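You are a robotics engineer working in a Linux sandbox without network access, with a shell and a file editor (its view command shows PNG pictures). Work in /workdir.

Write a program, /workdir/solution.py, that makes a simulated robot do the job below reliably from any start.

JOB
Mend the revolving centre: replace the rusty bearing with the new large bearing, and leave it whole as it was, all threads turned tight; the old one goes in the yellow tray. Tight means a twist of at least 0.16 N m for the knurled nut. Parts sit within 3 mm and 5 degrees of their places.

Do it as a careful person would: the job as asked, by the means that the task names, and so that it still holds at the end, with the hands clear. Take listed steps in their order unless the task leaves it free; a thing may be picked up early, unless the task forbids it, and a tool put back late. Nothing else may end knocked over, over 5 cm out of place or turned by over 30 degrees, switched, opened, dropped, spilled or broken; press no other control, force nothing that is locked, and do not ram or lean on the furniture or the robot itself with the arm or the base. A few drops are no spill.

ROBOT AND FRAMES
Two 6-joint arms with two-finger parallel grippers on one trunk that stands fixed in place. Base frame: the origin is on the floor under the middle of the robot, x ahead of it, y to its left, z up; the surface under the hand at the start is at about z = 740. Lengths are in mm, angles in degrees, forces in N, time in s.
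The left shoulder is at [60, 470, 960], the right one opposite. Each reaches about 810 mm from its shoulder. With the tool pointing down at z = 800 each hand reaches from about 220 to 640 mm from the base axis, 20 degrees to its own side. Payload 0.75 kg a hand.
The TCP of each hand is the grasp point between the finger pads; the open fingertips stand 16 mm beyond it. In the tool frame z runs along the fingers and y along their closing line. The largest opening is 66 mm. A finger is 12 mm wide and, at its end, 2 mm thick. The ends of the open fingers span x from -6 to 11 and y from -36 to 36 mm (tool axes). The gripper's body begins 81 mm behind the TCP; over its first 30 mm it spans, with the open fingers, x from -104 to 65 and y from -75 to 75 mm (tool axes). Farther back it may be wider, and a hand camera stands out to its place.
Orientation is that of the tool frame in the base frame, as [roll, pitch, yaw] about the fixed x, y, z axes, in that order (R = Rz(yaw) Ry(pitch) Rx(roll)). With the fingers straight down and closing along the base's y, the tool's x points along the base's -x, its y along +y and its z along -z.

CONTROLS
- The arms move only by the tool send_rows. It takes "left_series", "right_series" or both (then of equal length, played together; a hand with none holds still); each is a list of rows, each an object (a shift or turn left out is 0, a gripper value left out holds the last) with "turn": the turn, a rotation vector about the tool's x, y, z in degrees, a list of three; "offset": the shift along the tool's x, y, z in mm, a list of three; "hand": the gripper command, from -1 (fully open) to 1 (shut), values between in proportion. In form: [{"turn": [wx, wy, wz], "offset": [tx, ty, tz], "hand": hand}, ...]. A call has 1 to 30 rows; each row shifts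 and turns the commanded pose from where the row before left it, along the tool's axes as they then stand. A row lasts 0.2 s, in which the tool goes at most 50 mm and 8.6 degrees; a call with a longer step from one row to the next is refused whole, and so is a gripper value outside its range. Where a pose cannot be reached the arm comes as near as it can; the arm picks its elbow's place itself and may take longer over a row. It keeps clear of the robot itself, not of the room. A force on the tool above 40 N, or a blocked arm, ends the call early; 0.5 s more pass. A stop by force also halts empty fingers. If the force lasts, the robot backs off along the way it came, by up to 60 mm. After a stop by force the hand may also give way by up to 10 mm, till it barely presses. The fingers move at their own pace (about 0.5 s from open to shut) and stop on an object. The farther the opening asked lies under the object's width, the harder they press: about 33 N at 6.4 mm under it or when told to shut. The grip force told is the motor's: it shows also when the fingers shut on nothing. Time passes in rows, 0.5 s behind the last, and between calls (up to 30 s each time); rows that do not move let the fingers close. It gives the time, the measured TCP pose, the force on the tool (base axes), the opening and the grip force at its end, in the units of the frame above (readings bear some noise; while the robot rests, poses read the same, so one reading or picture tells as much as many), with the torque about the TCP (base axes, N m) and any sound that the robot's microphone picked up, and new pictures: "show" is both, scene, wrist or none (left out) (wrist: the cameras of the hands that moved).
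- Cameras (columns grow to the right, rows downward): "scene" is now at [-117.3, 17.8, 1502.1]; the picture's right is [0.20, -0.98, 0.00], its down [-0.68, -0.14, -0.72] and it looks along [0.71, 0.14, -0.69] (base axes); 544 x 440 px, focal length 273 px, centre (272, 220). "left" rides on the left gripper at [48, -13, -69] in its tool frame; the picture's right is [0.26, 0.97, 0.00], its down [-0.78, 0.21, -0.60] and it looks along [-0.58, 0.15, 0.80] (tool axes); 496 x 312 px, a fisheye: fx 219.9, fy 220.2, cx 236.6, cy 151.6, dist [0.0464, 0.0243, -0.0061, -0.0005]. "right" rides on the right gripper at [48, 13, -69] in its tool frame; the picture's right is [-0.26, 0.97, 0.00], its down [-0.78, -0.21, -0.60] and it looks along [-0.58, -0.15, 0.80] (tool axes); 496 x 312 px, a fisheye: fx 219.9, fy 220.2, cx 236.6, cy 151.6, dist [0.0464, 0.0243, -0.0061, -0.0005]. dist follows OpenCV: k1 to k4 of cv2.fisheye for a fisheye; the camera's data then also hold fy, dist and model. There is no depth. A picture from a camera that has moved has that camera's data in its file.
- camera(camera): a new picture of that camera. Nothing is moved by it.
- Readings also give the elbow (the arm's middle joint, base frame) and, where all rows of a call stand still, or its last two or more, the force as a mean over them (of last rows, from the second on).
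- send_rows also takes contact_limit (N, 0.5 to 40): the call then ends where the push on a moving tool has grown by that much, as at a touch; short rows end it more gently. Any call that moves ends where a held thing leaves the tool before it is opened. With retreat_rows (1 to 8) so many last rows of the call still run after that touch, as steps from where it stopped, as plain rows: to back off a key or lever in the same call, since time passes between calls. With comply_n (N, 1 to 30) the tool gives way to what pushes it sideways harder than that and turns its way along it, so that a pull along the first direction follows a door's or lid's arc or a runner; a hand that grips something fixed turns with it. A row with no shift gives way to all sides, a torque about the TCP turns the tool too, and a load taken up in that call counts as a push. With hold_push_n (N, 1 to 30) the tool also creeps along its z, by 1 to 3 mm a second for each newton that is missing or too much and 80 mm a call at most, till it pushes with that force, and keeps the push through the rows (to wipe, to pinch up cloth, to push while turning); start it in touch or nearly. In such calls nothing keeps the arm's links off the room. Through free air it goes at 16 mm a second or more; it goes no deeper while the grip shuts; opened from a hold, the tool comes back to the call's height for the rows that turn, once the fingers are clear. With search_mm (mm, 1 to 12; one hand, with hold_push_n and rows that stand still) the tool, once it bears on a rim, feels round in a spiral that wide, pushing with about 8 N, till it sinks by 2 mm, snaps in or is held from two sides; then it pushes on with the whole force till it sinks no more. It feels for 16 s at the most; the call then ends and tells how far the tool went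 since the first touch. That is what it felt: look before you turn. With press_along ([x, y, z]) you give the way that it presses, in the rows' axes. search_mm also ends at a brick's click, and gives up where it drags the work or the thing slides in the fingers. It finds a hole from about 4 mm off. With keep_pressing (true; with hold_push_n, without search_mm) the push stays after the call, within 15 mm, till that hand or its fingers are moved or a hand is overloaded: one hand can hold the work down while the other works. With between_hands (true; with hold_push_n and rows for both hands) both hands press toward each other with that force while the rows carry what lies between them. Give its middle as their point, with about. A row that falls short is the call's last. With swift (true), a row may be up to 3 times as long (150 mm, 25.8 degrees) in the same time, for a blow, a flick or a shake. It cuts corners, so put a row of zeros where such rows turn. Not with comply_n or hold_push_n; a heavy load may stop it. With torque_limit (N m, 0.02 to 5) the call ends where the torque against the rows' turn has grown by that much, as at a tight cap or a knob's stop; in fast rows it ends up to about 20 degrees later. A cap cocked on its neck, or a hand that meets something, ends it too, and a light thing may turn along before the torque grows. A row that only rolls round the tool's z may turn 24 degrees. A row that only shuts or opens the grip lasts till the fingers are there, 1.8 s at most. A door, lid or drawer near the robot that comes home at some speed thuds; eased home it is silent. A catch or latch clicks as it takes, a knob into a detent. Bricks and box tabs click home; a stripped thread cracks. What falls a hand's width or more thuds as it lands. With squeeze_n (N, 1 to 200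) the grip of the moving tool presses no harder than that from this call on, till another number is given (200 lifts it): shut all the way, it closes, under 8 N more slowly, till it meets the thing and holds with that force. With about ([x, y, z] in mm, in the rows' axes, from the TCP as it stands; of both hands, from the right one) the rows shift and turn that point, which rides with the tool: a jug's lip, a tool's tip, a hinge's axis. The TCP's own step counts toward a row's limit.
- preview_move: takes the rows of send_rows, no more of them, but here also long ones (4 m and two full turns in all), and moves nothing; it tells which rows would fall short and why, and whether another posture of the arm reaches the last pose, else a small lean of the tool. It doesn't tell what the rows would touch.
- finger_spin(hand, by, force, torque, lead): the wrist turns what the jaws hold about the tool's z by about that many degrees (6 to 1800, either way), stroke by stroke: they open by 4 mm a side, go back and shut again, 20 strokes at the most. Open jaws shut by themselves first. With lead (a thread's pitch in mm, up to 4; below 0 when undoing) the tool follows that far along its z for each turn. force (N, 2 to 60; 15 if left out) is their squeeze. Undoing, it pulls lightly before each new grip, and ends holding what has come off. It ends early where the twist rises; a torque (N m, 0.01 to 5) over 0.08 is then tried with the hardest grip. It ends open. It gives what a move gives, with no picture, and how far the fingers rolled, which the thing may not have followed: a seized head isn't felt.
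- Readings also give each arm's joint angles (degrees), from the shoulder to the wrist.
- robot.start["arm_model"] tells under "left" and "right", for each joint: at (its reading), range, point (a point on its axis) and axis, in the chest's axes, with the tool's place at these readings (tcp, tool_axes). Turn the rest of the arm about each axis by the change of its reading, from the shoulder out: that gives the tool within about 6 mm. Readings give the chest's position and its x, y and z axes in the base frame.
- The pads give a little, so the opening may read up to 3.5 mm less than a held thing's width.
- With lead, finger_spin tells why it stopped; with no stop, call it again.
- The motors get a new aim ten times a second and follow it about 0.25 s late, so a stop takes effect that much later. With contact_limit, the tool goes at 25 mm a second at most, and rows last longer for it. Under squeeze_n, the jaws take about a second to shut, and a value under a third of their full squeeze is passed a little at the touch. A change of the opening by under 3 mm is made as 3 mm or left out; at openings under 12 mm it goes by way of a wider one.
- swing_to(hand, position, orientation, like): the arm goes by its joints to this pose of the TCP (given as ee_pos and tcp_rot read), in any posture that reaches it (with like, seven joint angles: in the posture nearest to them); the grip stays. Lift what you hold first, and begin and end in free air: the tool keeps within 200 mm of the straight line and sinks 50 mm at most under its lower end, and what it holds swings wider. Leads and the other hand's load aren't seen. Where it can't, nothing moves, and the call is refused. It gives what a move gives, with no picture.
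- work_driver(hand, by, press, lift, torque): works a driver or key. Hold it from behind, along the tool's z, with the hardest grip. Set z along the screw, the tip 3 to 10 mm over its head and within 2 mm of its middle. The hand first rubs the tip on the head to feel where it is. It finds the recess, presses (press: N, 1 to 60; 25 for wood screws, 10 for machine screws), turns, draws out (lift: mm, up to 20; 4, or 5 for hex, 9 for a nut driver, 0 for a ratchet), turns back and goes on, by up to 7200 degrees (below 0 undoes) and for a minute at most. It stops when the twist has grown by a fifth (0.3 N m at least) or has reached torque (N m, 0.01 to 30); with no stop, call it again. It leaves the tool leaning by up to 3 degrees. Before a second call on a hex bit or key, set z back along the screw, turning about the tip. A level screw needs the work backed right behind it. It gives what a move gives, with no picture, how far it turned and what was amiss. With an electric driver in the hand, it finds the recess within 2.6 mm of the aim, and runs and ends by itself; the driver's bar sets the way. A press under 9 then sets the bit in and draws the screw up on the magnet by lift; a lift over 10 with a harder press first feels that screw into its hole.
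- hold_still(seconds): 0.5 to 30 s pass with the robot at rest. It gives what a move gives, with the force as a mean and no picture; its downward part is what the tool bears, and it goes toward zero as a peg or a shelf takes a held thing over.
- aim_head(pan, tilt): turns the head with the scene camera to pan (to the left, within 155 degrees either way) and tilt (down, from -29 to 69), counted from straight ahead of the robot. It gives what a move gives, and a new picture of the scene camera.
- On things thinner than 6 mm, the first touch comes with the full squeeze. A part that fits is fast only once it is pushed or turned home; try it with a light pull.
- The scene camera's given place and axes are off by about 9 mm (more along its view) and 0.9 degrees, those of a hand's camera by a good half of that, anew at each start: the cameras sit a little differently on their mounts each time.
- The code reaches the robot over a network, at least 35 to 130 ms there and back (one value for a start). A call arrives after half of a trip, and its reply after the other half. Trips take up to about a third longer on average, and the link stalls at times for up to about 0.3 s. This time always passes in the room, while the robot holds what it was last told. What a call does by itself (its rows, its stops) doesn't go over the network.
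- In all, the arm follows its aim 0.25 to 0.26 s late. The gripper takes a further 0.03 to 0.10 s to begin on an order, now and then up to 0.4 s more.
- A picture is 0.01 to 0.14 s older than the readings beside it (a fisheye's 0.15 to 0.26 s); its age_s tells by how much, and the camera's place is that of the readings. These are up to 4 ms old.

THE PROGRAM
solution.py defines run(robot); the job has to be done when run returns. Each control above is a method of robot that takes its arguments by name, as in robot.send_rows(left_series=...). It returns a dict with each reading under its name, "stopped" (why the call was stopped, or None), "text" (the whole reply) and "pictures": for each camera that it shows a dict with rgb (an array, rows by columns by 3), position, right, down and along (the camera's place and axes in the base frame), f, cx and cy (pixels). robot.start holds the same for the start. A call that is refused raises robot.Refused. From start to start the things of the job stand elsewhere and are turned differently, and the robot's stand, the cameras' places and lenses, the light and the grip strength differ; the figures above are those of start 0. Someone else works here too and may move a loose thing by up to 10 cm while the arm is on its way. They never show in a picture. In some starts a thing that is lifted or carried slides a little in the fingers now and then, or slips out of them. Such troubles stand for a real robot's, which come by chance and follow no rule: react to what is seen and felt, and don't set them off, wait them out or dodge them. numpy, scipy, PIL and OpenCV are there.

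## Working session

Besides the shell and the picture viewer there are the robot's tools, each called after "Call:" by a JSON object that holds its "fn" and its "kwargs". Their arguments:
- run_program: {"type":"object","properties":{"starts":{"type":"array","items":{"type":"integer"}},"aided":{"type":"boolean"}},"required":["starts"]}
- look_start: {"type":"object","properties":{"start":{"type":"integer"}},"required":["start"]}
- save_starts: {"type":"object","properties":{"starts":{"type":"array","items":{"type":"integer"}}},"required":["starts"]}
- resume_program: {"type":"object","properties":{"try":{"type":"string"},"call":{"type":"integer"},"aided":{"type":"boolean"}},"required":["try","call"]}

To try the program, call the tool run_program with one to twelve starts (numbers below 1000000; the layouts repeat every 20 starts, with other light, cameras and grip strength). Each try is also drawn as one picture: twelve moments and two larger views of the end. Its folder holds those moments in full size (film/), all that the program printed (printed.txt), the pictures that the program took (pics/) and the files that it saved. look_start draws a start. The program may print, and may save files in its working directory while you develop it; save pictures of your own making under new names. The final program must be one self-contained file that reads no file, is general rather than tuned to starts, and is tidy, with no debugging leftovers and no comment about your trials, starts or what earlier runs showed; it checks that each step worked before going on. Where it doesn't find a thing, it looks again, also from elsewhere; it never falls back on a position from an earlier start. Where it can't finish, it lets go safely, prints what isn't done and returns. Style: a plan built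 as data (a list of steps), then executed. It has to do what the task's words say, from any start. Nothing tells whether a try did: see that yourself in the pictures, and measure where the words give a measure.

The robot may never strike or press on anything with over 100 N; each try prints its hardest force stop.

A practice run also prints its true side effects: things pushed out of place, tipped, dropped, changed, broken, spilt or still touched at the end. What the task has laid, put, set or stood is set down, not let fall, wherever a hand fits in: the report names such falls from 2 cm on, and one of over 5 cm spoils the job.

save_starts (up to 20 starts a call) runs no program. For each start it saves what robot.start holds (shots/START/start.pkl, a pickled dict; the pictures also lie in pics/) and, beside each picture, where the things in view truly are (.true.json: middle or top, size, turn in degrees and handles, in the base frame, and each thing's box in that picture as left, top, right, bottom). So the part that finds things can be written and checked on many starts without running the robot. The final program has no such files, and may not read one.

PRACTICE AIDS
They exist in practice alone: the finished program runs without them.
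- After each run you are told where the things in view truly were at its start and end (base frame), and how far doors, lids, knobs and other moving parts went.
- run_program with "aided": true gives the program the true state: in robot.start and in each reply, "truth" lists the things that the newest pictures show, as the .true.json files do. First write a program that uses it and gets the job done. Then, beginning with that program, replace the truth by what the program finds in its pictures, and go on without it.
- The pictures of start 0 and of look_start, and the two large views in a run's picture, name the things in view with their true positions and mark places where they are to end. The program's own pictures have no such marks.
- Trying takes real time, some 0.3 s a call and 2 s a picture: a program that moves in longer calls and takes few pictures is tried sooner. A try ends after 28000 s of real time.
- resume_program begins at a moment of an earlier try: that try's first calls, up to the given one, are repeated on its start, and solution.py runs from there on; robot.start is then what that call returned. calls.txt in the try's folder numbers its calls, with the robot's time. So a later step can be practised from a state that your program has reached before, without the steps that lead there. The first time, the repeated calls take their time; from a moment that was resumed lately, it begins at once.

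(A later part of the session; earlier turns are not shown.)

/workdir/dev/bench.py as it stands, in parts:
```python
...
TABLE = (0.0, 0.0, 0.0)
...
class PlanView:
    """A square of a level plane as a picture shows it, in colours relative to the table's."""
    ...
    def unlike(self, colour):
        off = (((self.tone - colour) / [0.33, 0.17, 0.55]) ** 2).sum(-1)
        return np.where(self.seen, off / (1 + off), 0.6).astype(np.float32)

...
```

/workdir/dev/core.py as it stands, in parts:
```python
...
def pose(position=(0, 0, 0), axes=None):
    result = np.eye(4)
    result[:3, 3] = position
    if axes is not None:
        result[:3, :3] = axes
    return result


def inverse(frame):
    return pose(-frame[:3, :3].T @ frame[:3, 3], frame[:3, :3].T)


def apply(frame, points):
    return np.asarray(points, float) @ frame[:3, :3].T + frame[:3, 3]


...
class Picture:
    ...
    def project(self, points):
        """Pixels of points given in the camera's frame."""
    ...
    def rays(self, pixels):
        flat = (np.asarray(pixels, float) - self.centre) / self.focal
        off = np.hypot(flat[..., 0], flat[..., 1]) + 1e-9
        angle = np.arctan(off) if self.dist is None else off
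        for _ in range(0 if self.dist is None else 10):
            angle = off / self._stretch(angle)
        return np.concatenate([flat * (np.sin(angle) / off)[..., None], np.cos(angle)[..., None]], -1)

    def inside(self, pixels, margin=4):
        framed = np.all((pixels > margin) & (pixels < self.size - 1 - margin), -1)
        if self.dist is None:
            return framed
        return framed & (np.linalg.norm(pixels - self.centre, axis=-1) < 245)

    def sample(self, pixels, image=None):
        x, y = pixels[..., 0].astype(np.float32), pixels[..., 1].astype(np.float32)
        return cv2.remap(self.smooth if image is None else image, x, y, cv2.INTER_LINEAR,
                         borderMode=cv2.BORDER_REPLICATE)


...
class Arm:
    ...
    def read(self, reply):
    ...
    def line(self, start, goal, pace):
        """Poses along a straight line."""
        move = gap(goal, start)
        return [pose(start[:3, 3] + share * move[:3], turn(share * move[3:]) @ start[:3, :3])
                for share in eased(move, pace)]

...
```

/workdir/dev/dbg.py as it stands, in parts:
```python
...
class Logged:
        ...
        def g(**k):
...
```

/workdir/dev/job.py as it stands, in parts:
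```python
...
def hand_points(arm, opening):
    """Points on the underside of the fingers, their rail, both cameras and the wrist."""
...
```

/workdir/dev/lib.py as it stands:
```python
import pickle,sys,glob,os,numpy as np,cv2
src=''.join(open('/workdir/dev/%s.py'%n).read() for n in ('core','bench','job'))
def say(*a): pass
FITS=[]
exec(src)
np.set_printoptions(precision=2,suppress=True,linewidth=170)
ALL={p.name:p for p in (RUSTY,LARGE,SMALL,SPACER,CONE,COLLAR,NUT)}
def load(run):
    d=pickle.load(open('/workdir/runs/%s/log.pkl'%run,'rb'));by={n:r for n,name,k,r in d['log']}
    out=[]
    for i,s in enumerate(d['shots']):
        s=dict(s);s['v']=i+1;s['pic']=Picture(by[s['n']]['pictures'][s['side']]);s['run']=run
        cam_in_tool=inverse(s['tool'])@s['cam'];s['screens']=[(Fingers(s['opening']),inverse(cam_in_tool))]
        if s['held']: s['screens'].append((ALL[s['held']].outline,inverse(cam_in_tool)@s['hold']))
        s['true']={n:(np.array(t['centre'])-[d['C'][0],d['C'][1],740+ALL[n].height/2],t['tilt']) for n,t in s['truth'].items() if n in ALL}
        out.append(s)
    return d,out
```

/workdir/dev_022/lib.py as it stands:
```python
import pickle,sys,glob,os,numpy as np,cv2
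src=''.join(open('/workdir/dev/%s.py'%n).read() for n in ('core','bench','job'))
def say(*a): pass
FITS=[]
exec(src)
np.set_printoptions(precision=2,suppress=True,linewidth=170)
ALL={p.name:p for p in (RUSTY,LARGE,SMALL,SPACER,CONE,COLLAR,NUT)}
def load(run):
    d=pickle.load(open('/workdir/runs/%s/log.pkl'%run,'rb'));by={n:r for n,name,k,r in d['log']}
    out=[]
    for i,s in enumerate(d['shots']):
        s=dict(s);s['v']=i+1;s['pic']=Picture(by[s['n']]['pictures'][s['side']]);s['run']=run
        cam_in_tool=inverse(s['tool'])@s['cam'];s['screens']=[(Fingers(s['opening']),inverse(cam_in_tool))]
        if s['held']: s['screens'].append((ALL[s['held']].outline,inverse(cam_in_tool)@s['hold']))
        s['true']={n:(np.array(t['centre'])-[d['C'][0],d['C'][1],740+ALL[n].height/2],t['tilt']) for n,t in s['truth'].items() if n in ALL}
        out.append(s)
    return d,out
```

View /workdir/pics/m2.png

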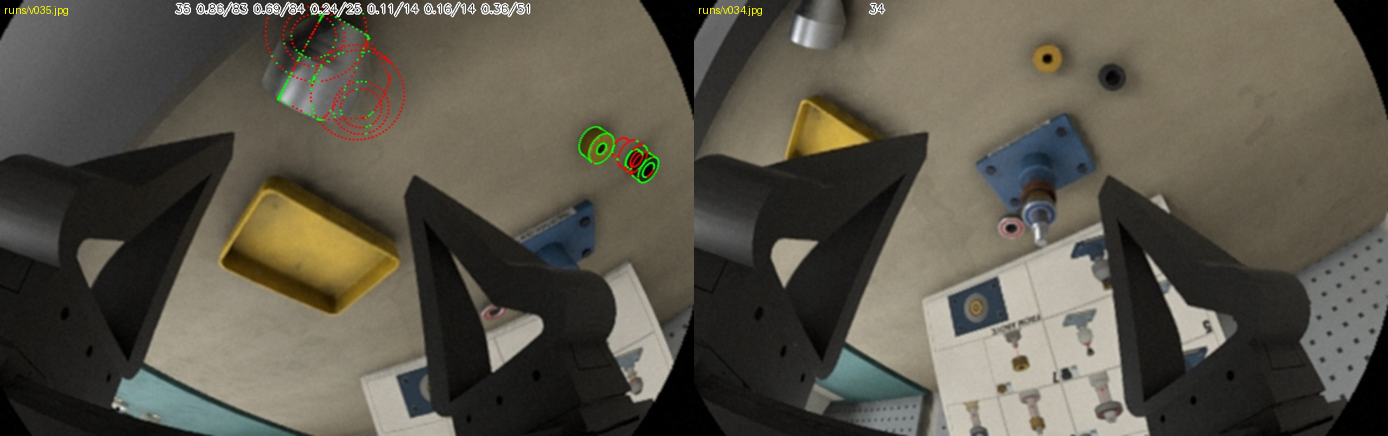

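View /workdir/runs/023_start85/film.png

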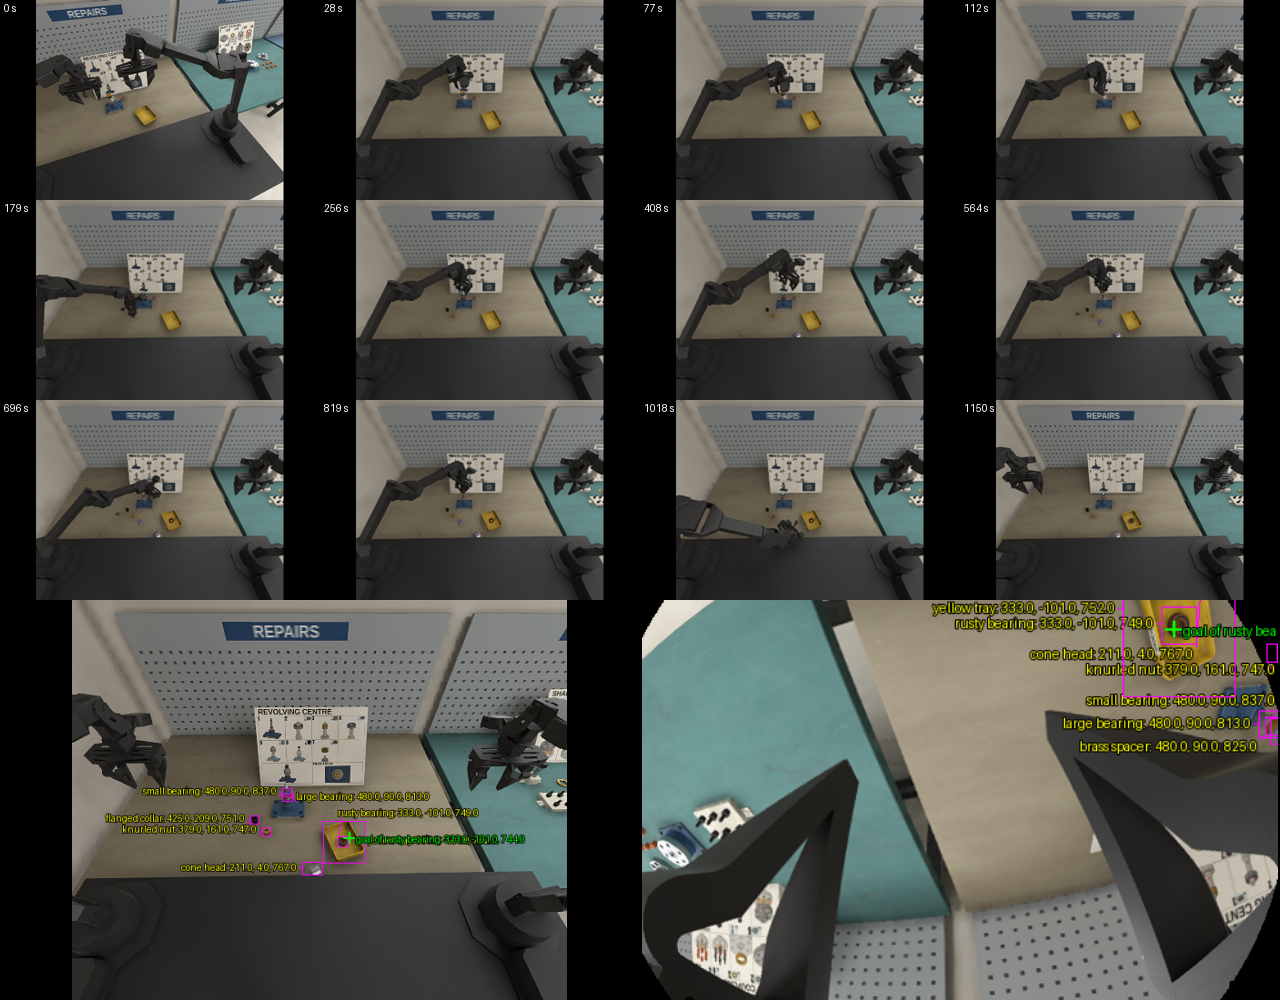

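```bash
cd /workdir && cat > /tmp/a.py <<'E'
exec(open('/workdir/dev/lib.py').read())
d,S=load('023_start85')
C=np.array(d['C'][:2]);out=[]
for v in (35,97):
    s=S[v-1];g=np.dstack(np.meshgrid(np.arange(500,0,-1.),np.arange(300,-300,-1.),indexing='ij'))
    P=apply(inverse(s['cam']),np.dstack([g-C,np.zeros(g.shape[:2])]));px=s['pic'].project(P);im=(s['pic'].sample(px)*s['pic'].inside(px)[...,None]).astype(np.uint8)
    for x in (100,150,200,250): cv2.line(im,(0,500-x),(600,500-x),(255,0,0),1)
    out.append(im)
sc=Picture([r for n,name,kk,r in d['log'] if name=='camera'][0]['pictures']['scene'])
print(sc.frame[:3,3])
col=sc.rgb[:,272].mean(1);r=[i for i in range(250,340) if col[i]-col[i+2]>15];print(r)
ray=sc.frame[:3,:3]@sc.rays(np.array([272.,r[0]+1.5]));print([ (z,sc.frame[:3,3]+ray*(z-sc.frame[2,3])/ray[2]) for z in (740,800,833,860,880)])
cv2.imwrite('/workdir/pics/m.png',np.hstack(out)[:,:,::-1])
print(d['start']['arm_model']['left']['point'],d['start']['chest position'])
for n,name,k,r in d['log']:
    if r.get('stopped')=='a row fell short': print(n,r['left_ee_pos'],r['left_tcp_rot'],r['left_elbow'],r['left_joint angles'])
d,S=load('023_start89')
for n,name,k,r in d['log']:
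    if r.get('stopped')=='a row fell short': print(n,list(k),r['right_ee_pos'],r['right_tcp_rot'],r['right_joint angles'])
E
python3 /tmp/a.py; grep -n -i -E "short|reach" runs/023_start8[59]/calls.txt | head -5 | cut -c1-300
```

```text
[-121.8    0.1 1492.2]
[300, 301]
[(740, array([203.32,   0.46, 740.  ])), (800, array([177.39,   0.43, 800.  ])), (833, array([163.12,   0.42, 833.  ])), (860, array([151.45,   0.4 , 860.  ])), (880, array([142.81,   0.39, 880.  ]))]
[[60.0, 470.0, -48.1], [60.0, 470.0, 0.0], [60.0, 470.0, 0.0], [136.9, 374.9, 280.3], [262.6, 219.4, 273.5], [325.4, 141.7, 270.2], [323.9, 143.4, 165.4]] [-0.0, 0.0, 959.8]
```

View /workdir/pics/m.png

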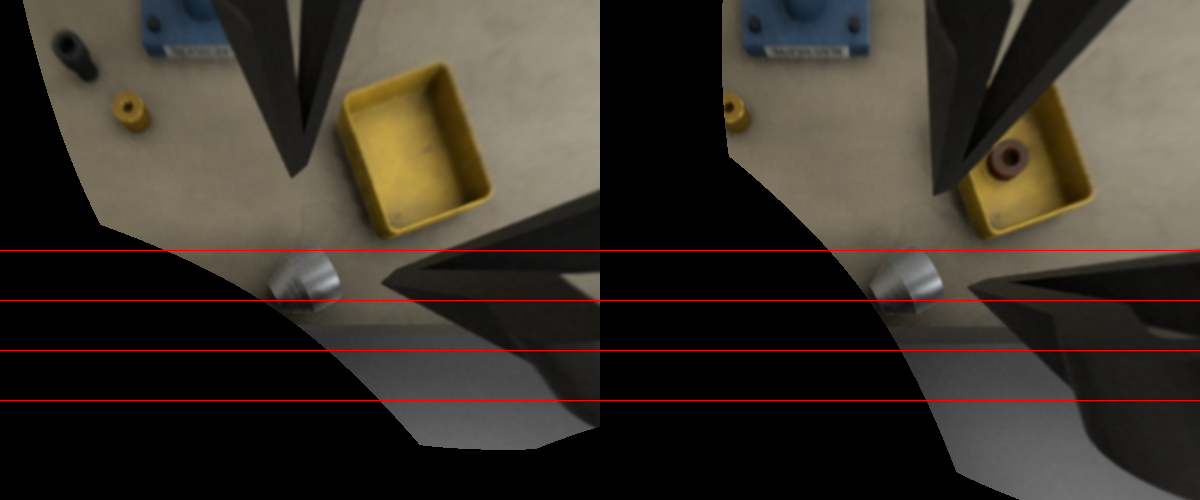

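```bash
cd /workdir && cat > /tmp/a.py <<'E'
exec(open('/workdir/dev/lib.py').read())
import re
class A: mount=pose([48,0,-69])
H=hand_points(A,50.)
for run in ('023_start85','023_start89'):
    d=pickle.load(open('/workdir/runs/%s/log.pkl'%run,'rb'));L=open('/workdir/runs/%s/log.txt'%run).read().split('\n')
    best=[]
    for n,name,k,r in d['log']:
        for side in ('left','right'):
            if side+'_series' in k:
                F=pose(r[side+'_ee_pos'],Rotation.from_euler('xyz',r[side+'_tcp_rot'],degrees=True).as_matrix());P=apply(F,H)
                dist=np.hypot(np.maximum(P[:,0]-160,0),np.maximum(P[:,2]-840,0));i=dist.argmin()
                best.append((round(dist[i]),n,side,F[:3,3],P[i],H[i],np.array(r[side+'_joint angles']),r[side+'_elbow'],len(k[side+'_series'])))
    for b in sorted(best,key=lambda b:b[0])[:9]: print(*b)
    print([ (l,L[i-1][:30],[x for x in L[:i] if x.startswith('   v')][-1]) for i,l in enumerate(L) if 'STOP a row' in l][:4])
E
python3 /tmp/a.py | cut -c1-420; tail -3 runs/023_start89/calls.txt
```

```text
5 194 left [ 36.7  53.  861.7] [ 60.28  38.27 844.61] [-5. 28. 16.] [ 92.4  21.8   0.   99.4   1.9  60.5 -20.7] [53.1, 303.9, 1216.9] 18
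5 195 left [ 36.5  52.5 861.7] [ 60.09  37.73 844.66] [-5. 28. 16.] [ 92.4  21.8   0.   99.4   1.8  60.3 -20.7] [53.1, 303.9, 1216.9] 1
5 535 left [ 42.2  57.  861.9] [ 69.93  61.09 845.18] [-5. 28. 16.] [ 91.6  20.8   0.  101.    2.   59.4  18.3] [55.0, 307.9, 1219.1] 17
5 536 left [ 42.2  56.9 861.9] [ 69.93  60.99 845.18] [-5. 28. 16.] [ 91.6  20.8   0.  101.    2.   59.4  18.3] [55.0, 307.9, 1219.1] 1
7 551 left [238.3  16.8 838.7] [105.16  88.81 847.22] [-112.   21. -100.] [  82.6   29.8    0.   101.6  -54.5   46.9 -103.2] [86.2, 271.0, 1191.0] 30
8 552 left [238.   16.  840.3] [166.83   0.58 844.28] [-22.  53. -45.] [  82.8   29.6    0.   101.8  -55.3   46.8 -105.6] [84.9, 271.9, 1190.9] 7
8 553 left [237.6  16.  840.4] [166.31   1.2  844.43] [-22.  53. -45.] [  82.8   29.5    0.   101.9  -55.3   46.6 -106. ] [85.2, 272.0, 1192.1] 1
8 554 left [237.6  16.  840.4] [166.31   1.19 844.48] [-22.  53. -45.] [  82.8   29.5    0.   101.9  -55.3   46.6 -106. ] [85.2, 272.0, 1192.1] 1
8 555 left [237.5  15.9 840.5] [166.13   1.45 844.43] [-22.  53. -45.] [  82.8   29.5    0.   102.   -55.3   46.5 -106.4] [85.2, 272.0, 1192.1] 3
[('    STOP a row fell short [ 4. -5.  2.]', '    anyhow cone head 0.16 0.59', '   v97 call 549 t1009'), ('    STOP a row fell short [ 3. -5.  2.]', '    anyhow cone head 0.15 0.67', '   v102 call 572 t1049'), ('    STOP a row fell short [ 4. -5.  3.]', '    anyhow cone head 0.15 0.63', '   v107 call 595 t1088'), ('    STOP a row fell short [ 4. -5.  3.]', '    anyhow cone head 0.16 0.61', '   v112 call 618 t1128')]
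9 348 right [202.8 -57.7 845.6] [167.1  -48.01 846.25] [12. 35.  0.] [70.4 25.6  0.  96.5  1.1 58.3 13.9] [120.9, -297.0, 1204.9] 1
9 349 right [202.7 -57.7 845.6] [167.   -48.01 846.25] [12. 35.  0.] [70.4 25.6  0.  96.5  1.1 58.2 13.9] [120.9, -297.0, 1204.9] 3
10 341 right [202.8 -59.8 845.9] [167.27 -49.49 846.54] [12. 35.  0.] [70.4 25.5  0.  96.6  1.1 58.7 14.8] [121.9, -298.0, 1204.9] 6
10 342 right [202.8 -59.7 845.8] [167.27 -49.39 846.44] [12. 35.  0.] [70.4 25.6  0.  96.5  1.1 58.8 14.8] [122.1, -297.0, 1205.1] 1
10 343 right [202.8 -59.6 845.8] [167.27 -49.29 846.44] [12. 35.  0.] [70.4 25.6  0.  96.5  1.1 58.8 14.8] [122.1, -297.0, 1205.1] 1
10 344 right [202.8 -59.4 845.8] [167.27 -49.09 846.44] [12. 35.  0.] [70.4 25.6  0.  96.5  1.1 58.8 14.8] [122.1, -297.0, 1205.1] 3
10 346 right [203.  -57.7 845.8] [167.3  -48.01 846.45] [12. 35.  0.] [70.4 25.6  0.  96.5  1.1 58.3 13.9] [120.9, -297.0, 1204.9] 10
10 347 right [202.8 -57.7 845.7] [167.1  -48.01 846.35] [12. 35.  0.] [70.4 25.6  0.  96.5  1.1 58.3 13.9] [120.9, -297.0, 1204.9] 1
13 339 right [205.5 -62.8 847.8] [170.5  -50.82 848.4 ] [12. 35.  0.] [69.9 25.2  0.  96.6  1.1 59.3 17.1] [121.9, -298.9, 1205.9] 3
[('    STOP a row fell short [0. 1. 2.]', '    search rusty bearing [ -95', '   v45 call 335 t642'), ('    STOP a row fell short [-0. -4.  1.]', 'TROUBLE recover the arm was st', '   v45 call 335 t642'), ('    STOP a row fell short [0. 1. 0.]', 'TROUBLE discard the arm was st', '   v45 call 335 t642')]
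349 657.1 s send_rows
350 657.9 s swing_to
351 663.8 s send_rows
```

```bash
cd /workdir && nproc && cat > /tmp/a.py <<'E'
import glob,re,numpy as np
for f in sorted(glob.glob('/workdir/runs/02[123]_*/log.txt')):
    T=[np.array(re.sub(r'[\[\]]',' ',l).replace('None','nan nan').split()[1:],float) for l in open(f) if l.startswith('  tray')]
    if T: print(f[18:-8][-2:],(T[0][:2]-T[0][2:]).round(0),end='; ')
E
python3 /tmp/a.py; cat dev/an7.py
```

```text
2
29 [-1. -2.]; 36 [ 7. -3.]; 49 [-1. -1.]; 50 [-4. -4.]; 51 [-9. -0.]; 52 [-5.  0.]; 53 [-9. -4.]; 54 [ 0. -2.]; 55 [-0. -4.]; 56 [ 2. -3.]; 60 [-4. -5.]; 61 [5. 3.]; 62 [-2. -1.]; 63 [-5.  3.]; 64 [ 4. -1.]; 66 [-6. -8.]; 68 [-3. -1.]; 71 [ 7. -6.]; 72 [-5. -0.]; 75 [-8. -0.]; 77 [4. 2.]; 78 [-8. -2.]; 80 [-1.  1.]; 81 [8. 1.]; 82 [3. 1.]; 83 [0. 1.]; 84 [-1. -6.]; 85 [-3.  6.]; 86 [-3. -8.]; 87 [-12.  -1.]; 88 [-2. -5.]; 90 [-5.  0.]; 91 [ -0. -10.]; import glob,re,sys,numpy as np
np.set_printoptions(precision=2,suppress=True,linewidth=170)
D={}
for f in [x for a in sys.argv[1:] for x in glob.glob('runs/%s_*/log.txt'%a)]:
    for l in open(f):
        m=re.match(r'\s+scan (.*?) ([\d.]+) ([\d.]+) \[(.*?)\] \[(.*?)\] t(\d+)',l)
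        if m:
            a,b=np.array(m[4].split(),float),np.array(m[5].split(),float)
            D.setdefault(m[1],[]).append((float(m[2]),float(m[3]),np.linalg.norm(a[:2]-b[:2]),int(m[6])))
for k,v in D.items():
    v=np.array(v);t=v[v[:,2]<10];f=v[v[:,2]>=14]
    print(k,len(t),len(f))
    print('  true: misfit',np.percentile(t[:,0],[50,90,98,100]),'share',np.percentile(t[:,1],[0,2,10,50]),'score',np.percentile(t[:,0]-.3*t[:,1],[50,90,98,100]))
    s=f[:,0]-.3*f[:,1];o=np.argsort(s)[:6]
    print('  false best',[tuple(x) for x in f[o][:,:2].round(2).tolist()],s[o],'max share',np.sort(f[:,1])[-4:])
```

```bash
cd /workdir && python3 dev/an7.py 021 022 023 | cut -c1-260; cat > /tmp/a.py <<'E'
exec(open('/workdir/dev/lib.py').read())
import re
for run in ['023_start%d'%k for k in range(80,92)]:
    d,S=load(run);out=[];tr=[]
    for a,b in zip(S,S[1:]):
        if not(a['held'] and b['held']==a['held']): continue
        foot=apply(b['tool'],b['hold'][:3,3])
        if foot[2]>35 or a['tool'][2,3]<80: continue
        tray=a['tool'][2,3]>200 and a['held']=='rusty bearing';r=ALL[a['held']].radius
        v=PlanView(a['pic'],a['cam'],foot[:2],120,4*tray,2.0,a['screens']);near=v.seen&(np.linalg.norm(v.grid-foot[:2],axis=-1)<r+20)
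        if tray: tr.append((near.sum(),(near&~((v.tone[...,0]>.35)&(v.tone[...,1]>.12))).sum()))
        else: out.append('%s %d/%d %.2f'%(a['held'][:3],(near&(v.unlike(TABLE)>.45)).sum(),near.sum(),v.unlike(TABLE)[near].max()))
    print(run[-2:],*out,'TRAY',[(int(a),int(b)) for a,b in tr])
E
python3 /tmp/a.py
```

```text
large bearing 162 118
  true: misfit [0.25 0.37 0.43 0.44] share [0.4  0.52 0.69 0.82] score [0.01 0.16 0.24 0.27]
  false best [(0.43, 0.66), (0.41, 0.5), (0.39, 0.43), (0.39, 0.41), (0.38, 0.37), (0.45, 0.54)] [0.23 0.26 0.26 0.27 0.27 0.29] max share [0.5  0.5  0.54 0.66]
knurled nut 285 17
  true: misfit [0.28 0.4  0.44 0.45] share [0.36 0.66 0.73 0.82] score [0.04 0.15 0.19 0.32]
  false best [(0.3, 0.29), (0.4, 0.57), (0.36, 0.4), (0.4, 0.46), (0.38, 0.37), (0.43, 0.53)] [0.21 0.23 0.24 0.26 0.27 0.27] max share [0.51 0.53 0.54 0.57]
flanged collar 245 193
  true: misfit [0.16 0.28 0.4  0.43] share [0.27 0.43 0.68 0.79] score [-0.07  0.08  0.17  0.32]
  false best [(0.24, 0.38), (0.23, 0.33), (0.24, 0.34), (0.26, 0.4), (0.23, 0.3), (0.28, 0.43)] [0.13 0.13 0.14 0.14 0.14 0.15] max share [0.75 0.79 0.81 0.82]
cone head 129 598
  true: misfit [0.21 0.36 0.43 0.45] share [0.33 0.38 0.42 0.61] score [0.06 0.17 0.26 0.27]
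  false best [(0.23, 0.21), (0.23, 0.21), (0.23, 0.2), (0.23, 0.19), (0.23, 0.19), (0.22, 0.15)] [0.17 0.17 0.17 0.17 0.17 0.17] max share [0.35 0.35 0.36 0.38]
small bearing 115 27
  true: misfit [0.19 0.41 0.45 0.45] share [0.57 0.6  0.65 0.78] score [-0.05  0.21  0.23  0.24]
  false best [(0.39, 0.63), (0.41, 0.67), (0.42, 0.64), (0.42, 0.6), (0.44, 0.66), (0.43, 0.6)] [0.2  0.21 0.23 0.24 0.24 0.25] max share [0.63 0.64 0.66 0.67]
brass spacer 41 196
  true: misfit [0.28 0.37 0.41 0.42] share [0.66 0.68 0.69 0.78] score [0.04 0.16 0.19 0.19]
  false best [(0.43, 0.21), (0.43, 0.18), (0.44, 0.21), (0.43, 0.16), (0.43, 0.16), (0.43, 0.15)] [0.37 0.38 0.38 0.38 0.38 0.39] max share [0.18 0.19 0.21 0.21]
rusty bearing 39 5
  true: misfit [0.14 0.19 0.3  0.44] share [0.73 0.73 0.76 0.82] score [-0.11 -0.06  0.07  0.21]
  false best [(0.4, 0.34), (0.4, 0.34), (0.43, 0.35), (0.45, 0.38), (0.45, 0.36)] [0.3  0.3  0.33 0.34 0.34] max share [0.34 0.35 0.36 0.38]
80 knu 0/808 0.03 fla 0/777 0.03 con 0/978 0.04 sma 0/906 0.04 bra 0/725 0.03 rus 0/977 0.02 lar 0/944 0.02 TRAY [(1101, 0)]
81 fla 0/834 0.02 con 0/983 0.04 sma 0/884 0.02 bra 0/722 0.02 TRAY [(997, 0)]
82 knu 0/856 0.02 fla 0/858 0.02 con 0/1081 0.02 sma 0/962 0.04 bra 0/761 0.02 rus 0/1009 0.03 lar 0/1021 0.03 TRAY [(1101, 0)]
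83 fla 0/864 0.04 con 0/1199 0.05 sma 0/994 0.05 rus 0/1081 0.06 TRAY [(1101, 0), (1101, 0)]
84 knu 0/846 0.01 fla 0/836 0.02 con 0/995 0.03 sma 0/936 0.04 bra 0/751 0.02 rus 0/993 0.08 TRAY [(1101, 0)]
85 knu 0/885 0.03 fla 0/877 0.02 sma 0/1005 0.03 bra 0/777 0.03 rus 0/1082 0.01 lar 0/1062 0.02 TRAY [(1101, 0)]
86 knu 0/844 0.03 fla 0/840 0.04 con 0/1101 0.03 sma 0/939 0.02 bra 194/771 0.95 bra 183/772 0.95 rus 0/1033 0.03 TRAY [(1101, 0)]
87 fla 0/739 0.02 con 0/1007 0.02 sma 0/905 0.03 bra 0/743 0.02 rus 0/994 0.02 TRAY [(1101, 0)]
88 fla 0/854 0.02 con 0/1129 0.05 sma 0/956 0.11 bra 0/768 0.01 bra 0/777 0.01 bra 0/777 0.01 rus 0/1019 0.03 TRAY [(1101, 0)]
89 fla 0/868 0.03 con 0/1050 0.03 sma 0/956 0.03 bra 0/776 0.04 rus 0/1031 0.04 rus 0/1015 0.05 TRAY []
90 knu 0/852 0.05 fla 0/852 0.02 sma 0/943 0.06 bra 0/756 0.03 rus 0/1015 0.07 TRAY [(1067, 0)]
91 knu 0/885 0.02 fla 0/868 0.01 con 0/1289 0.06 sma 0/1001 0.04 bra 0/777 0.02 rus 0/1096 0.02 lar 0/917 0.08 TRAY [(1022, 0)]
```

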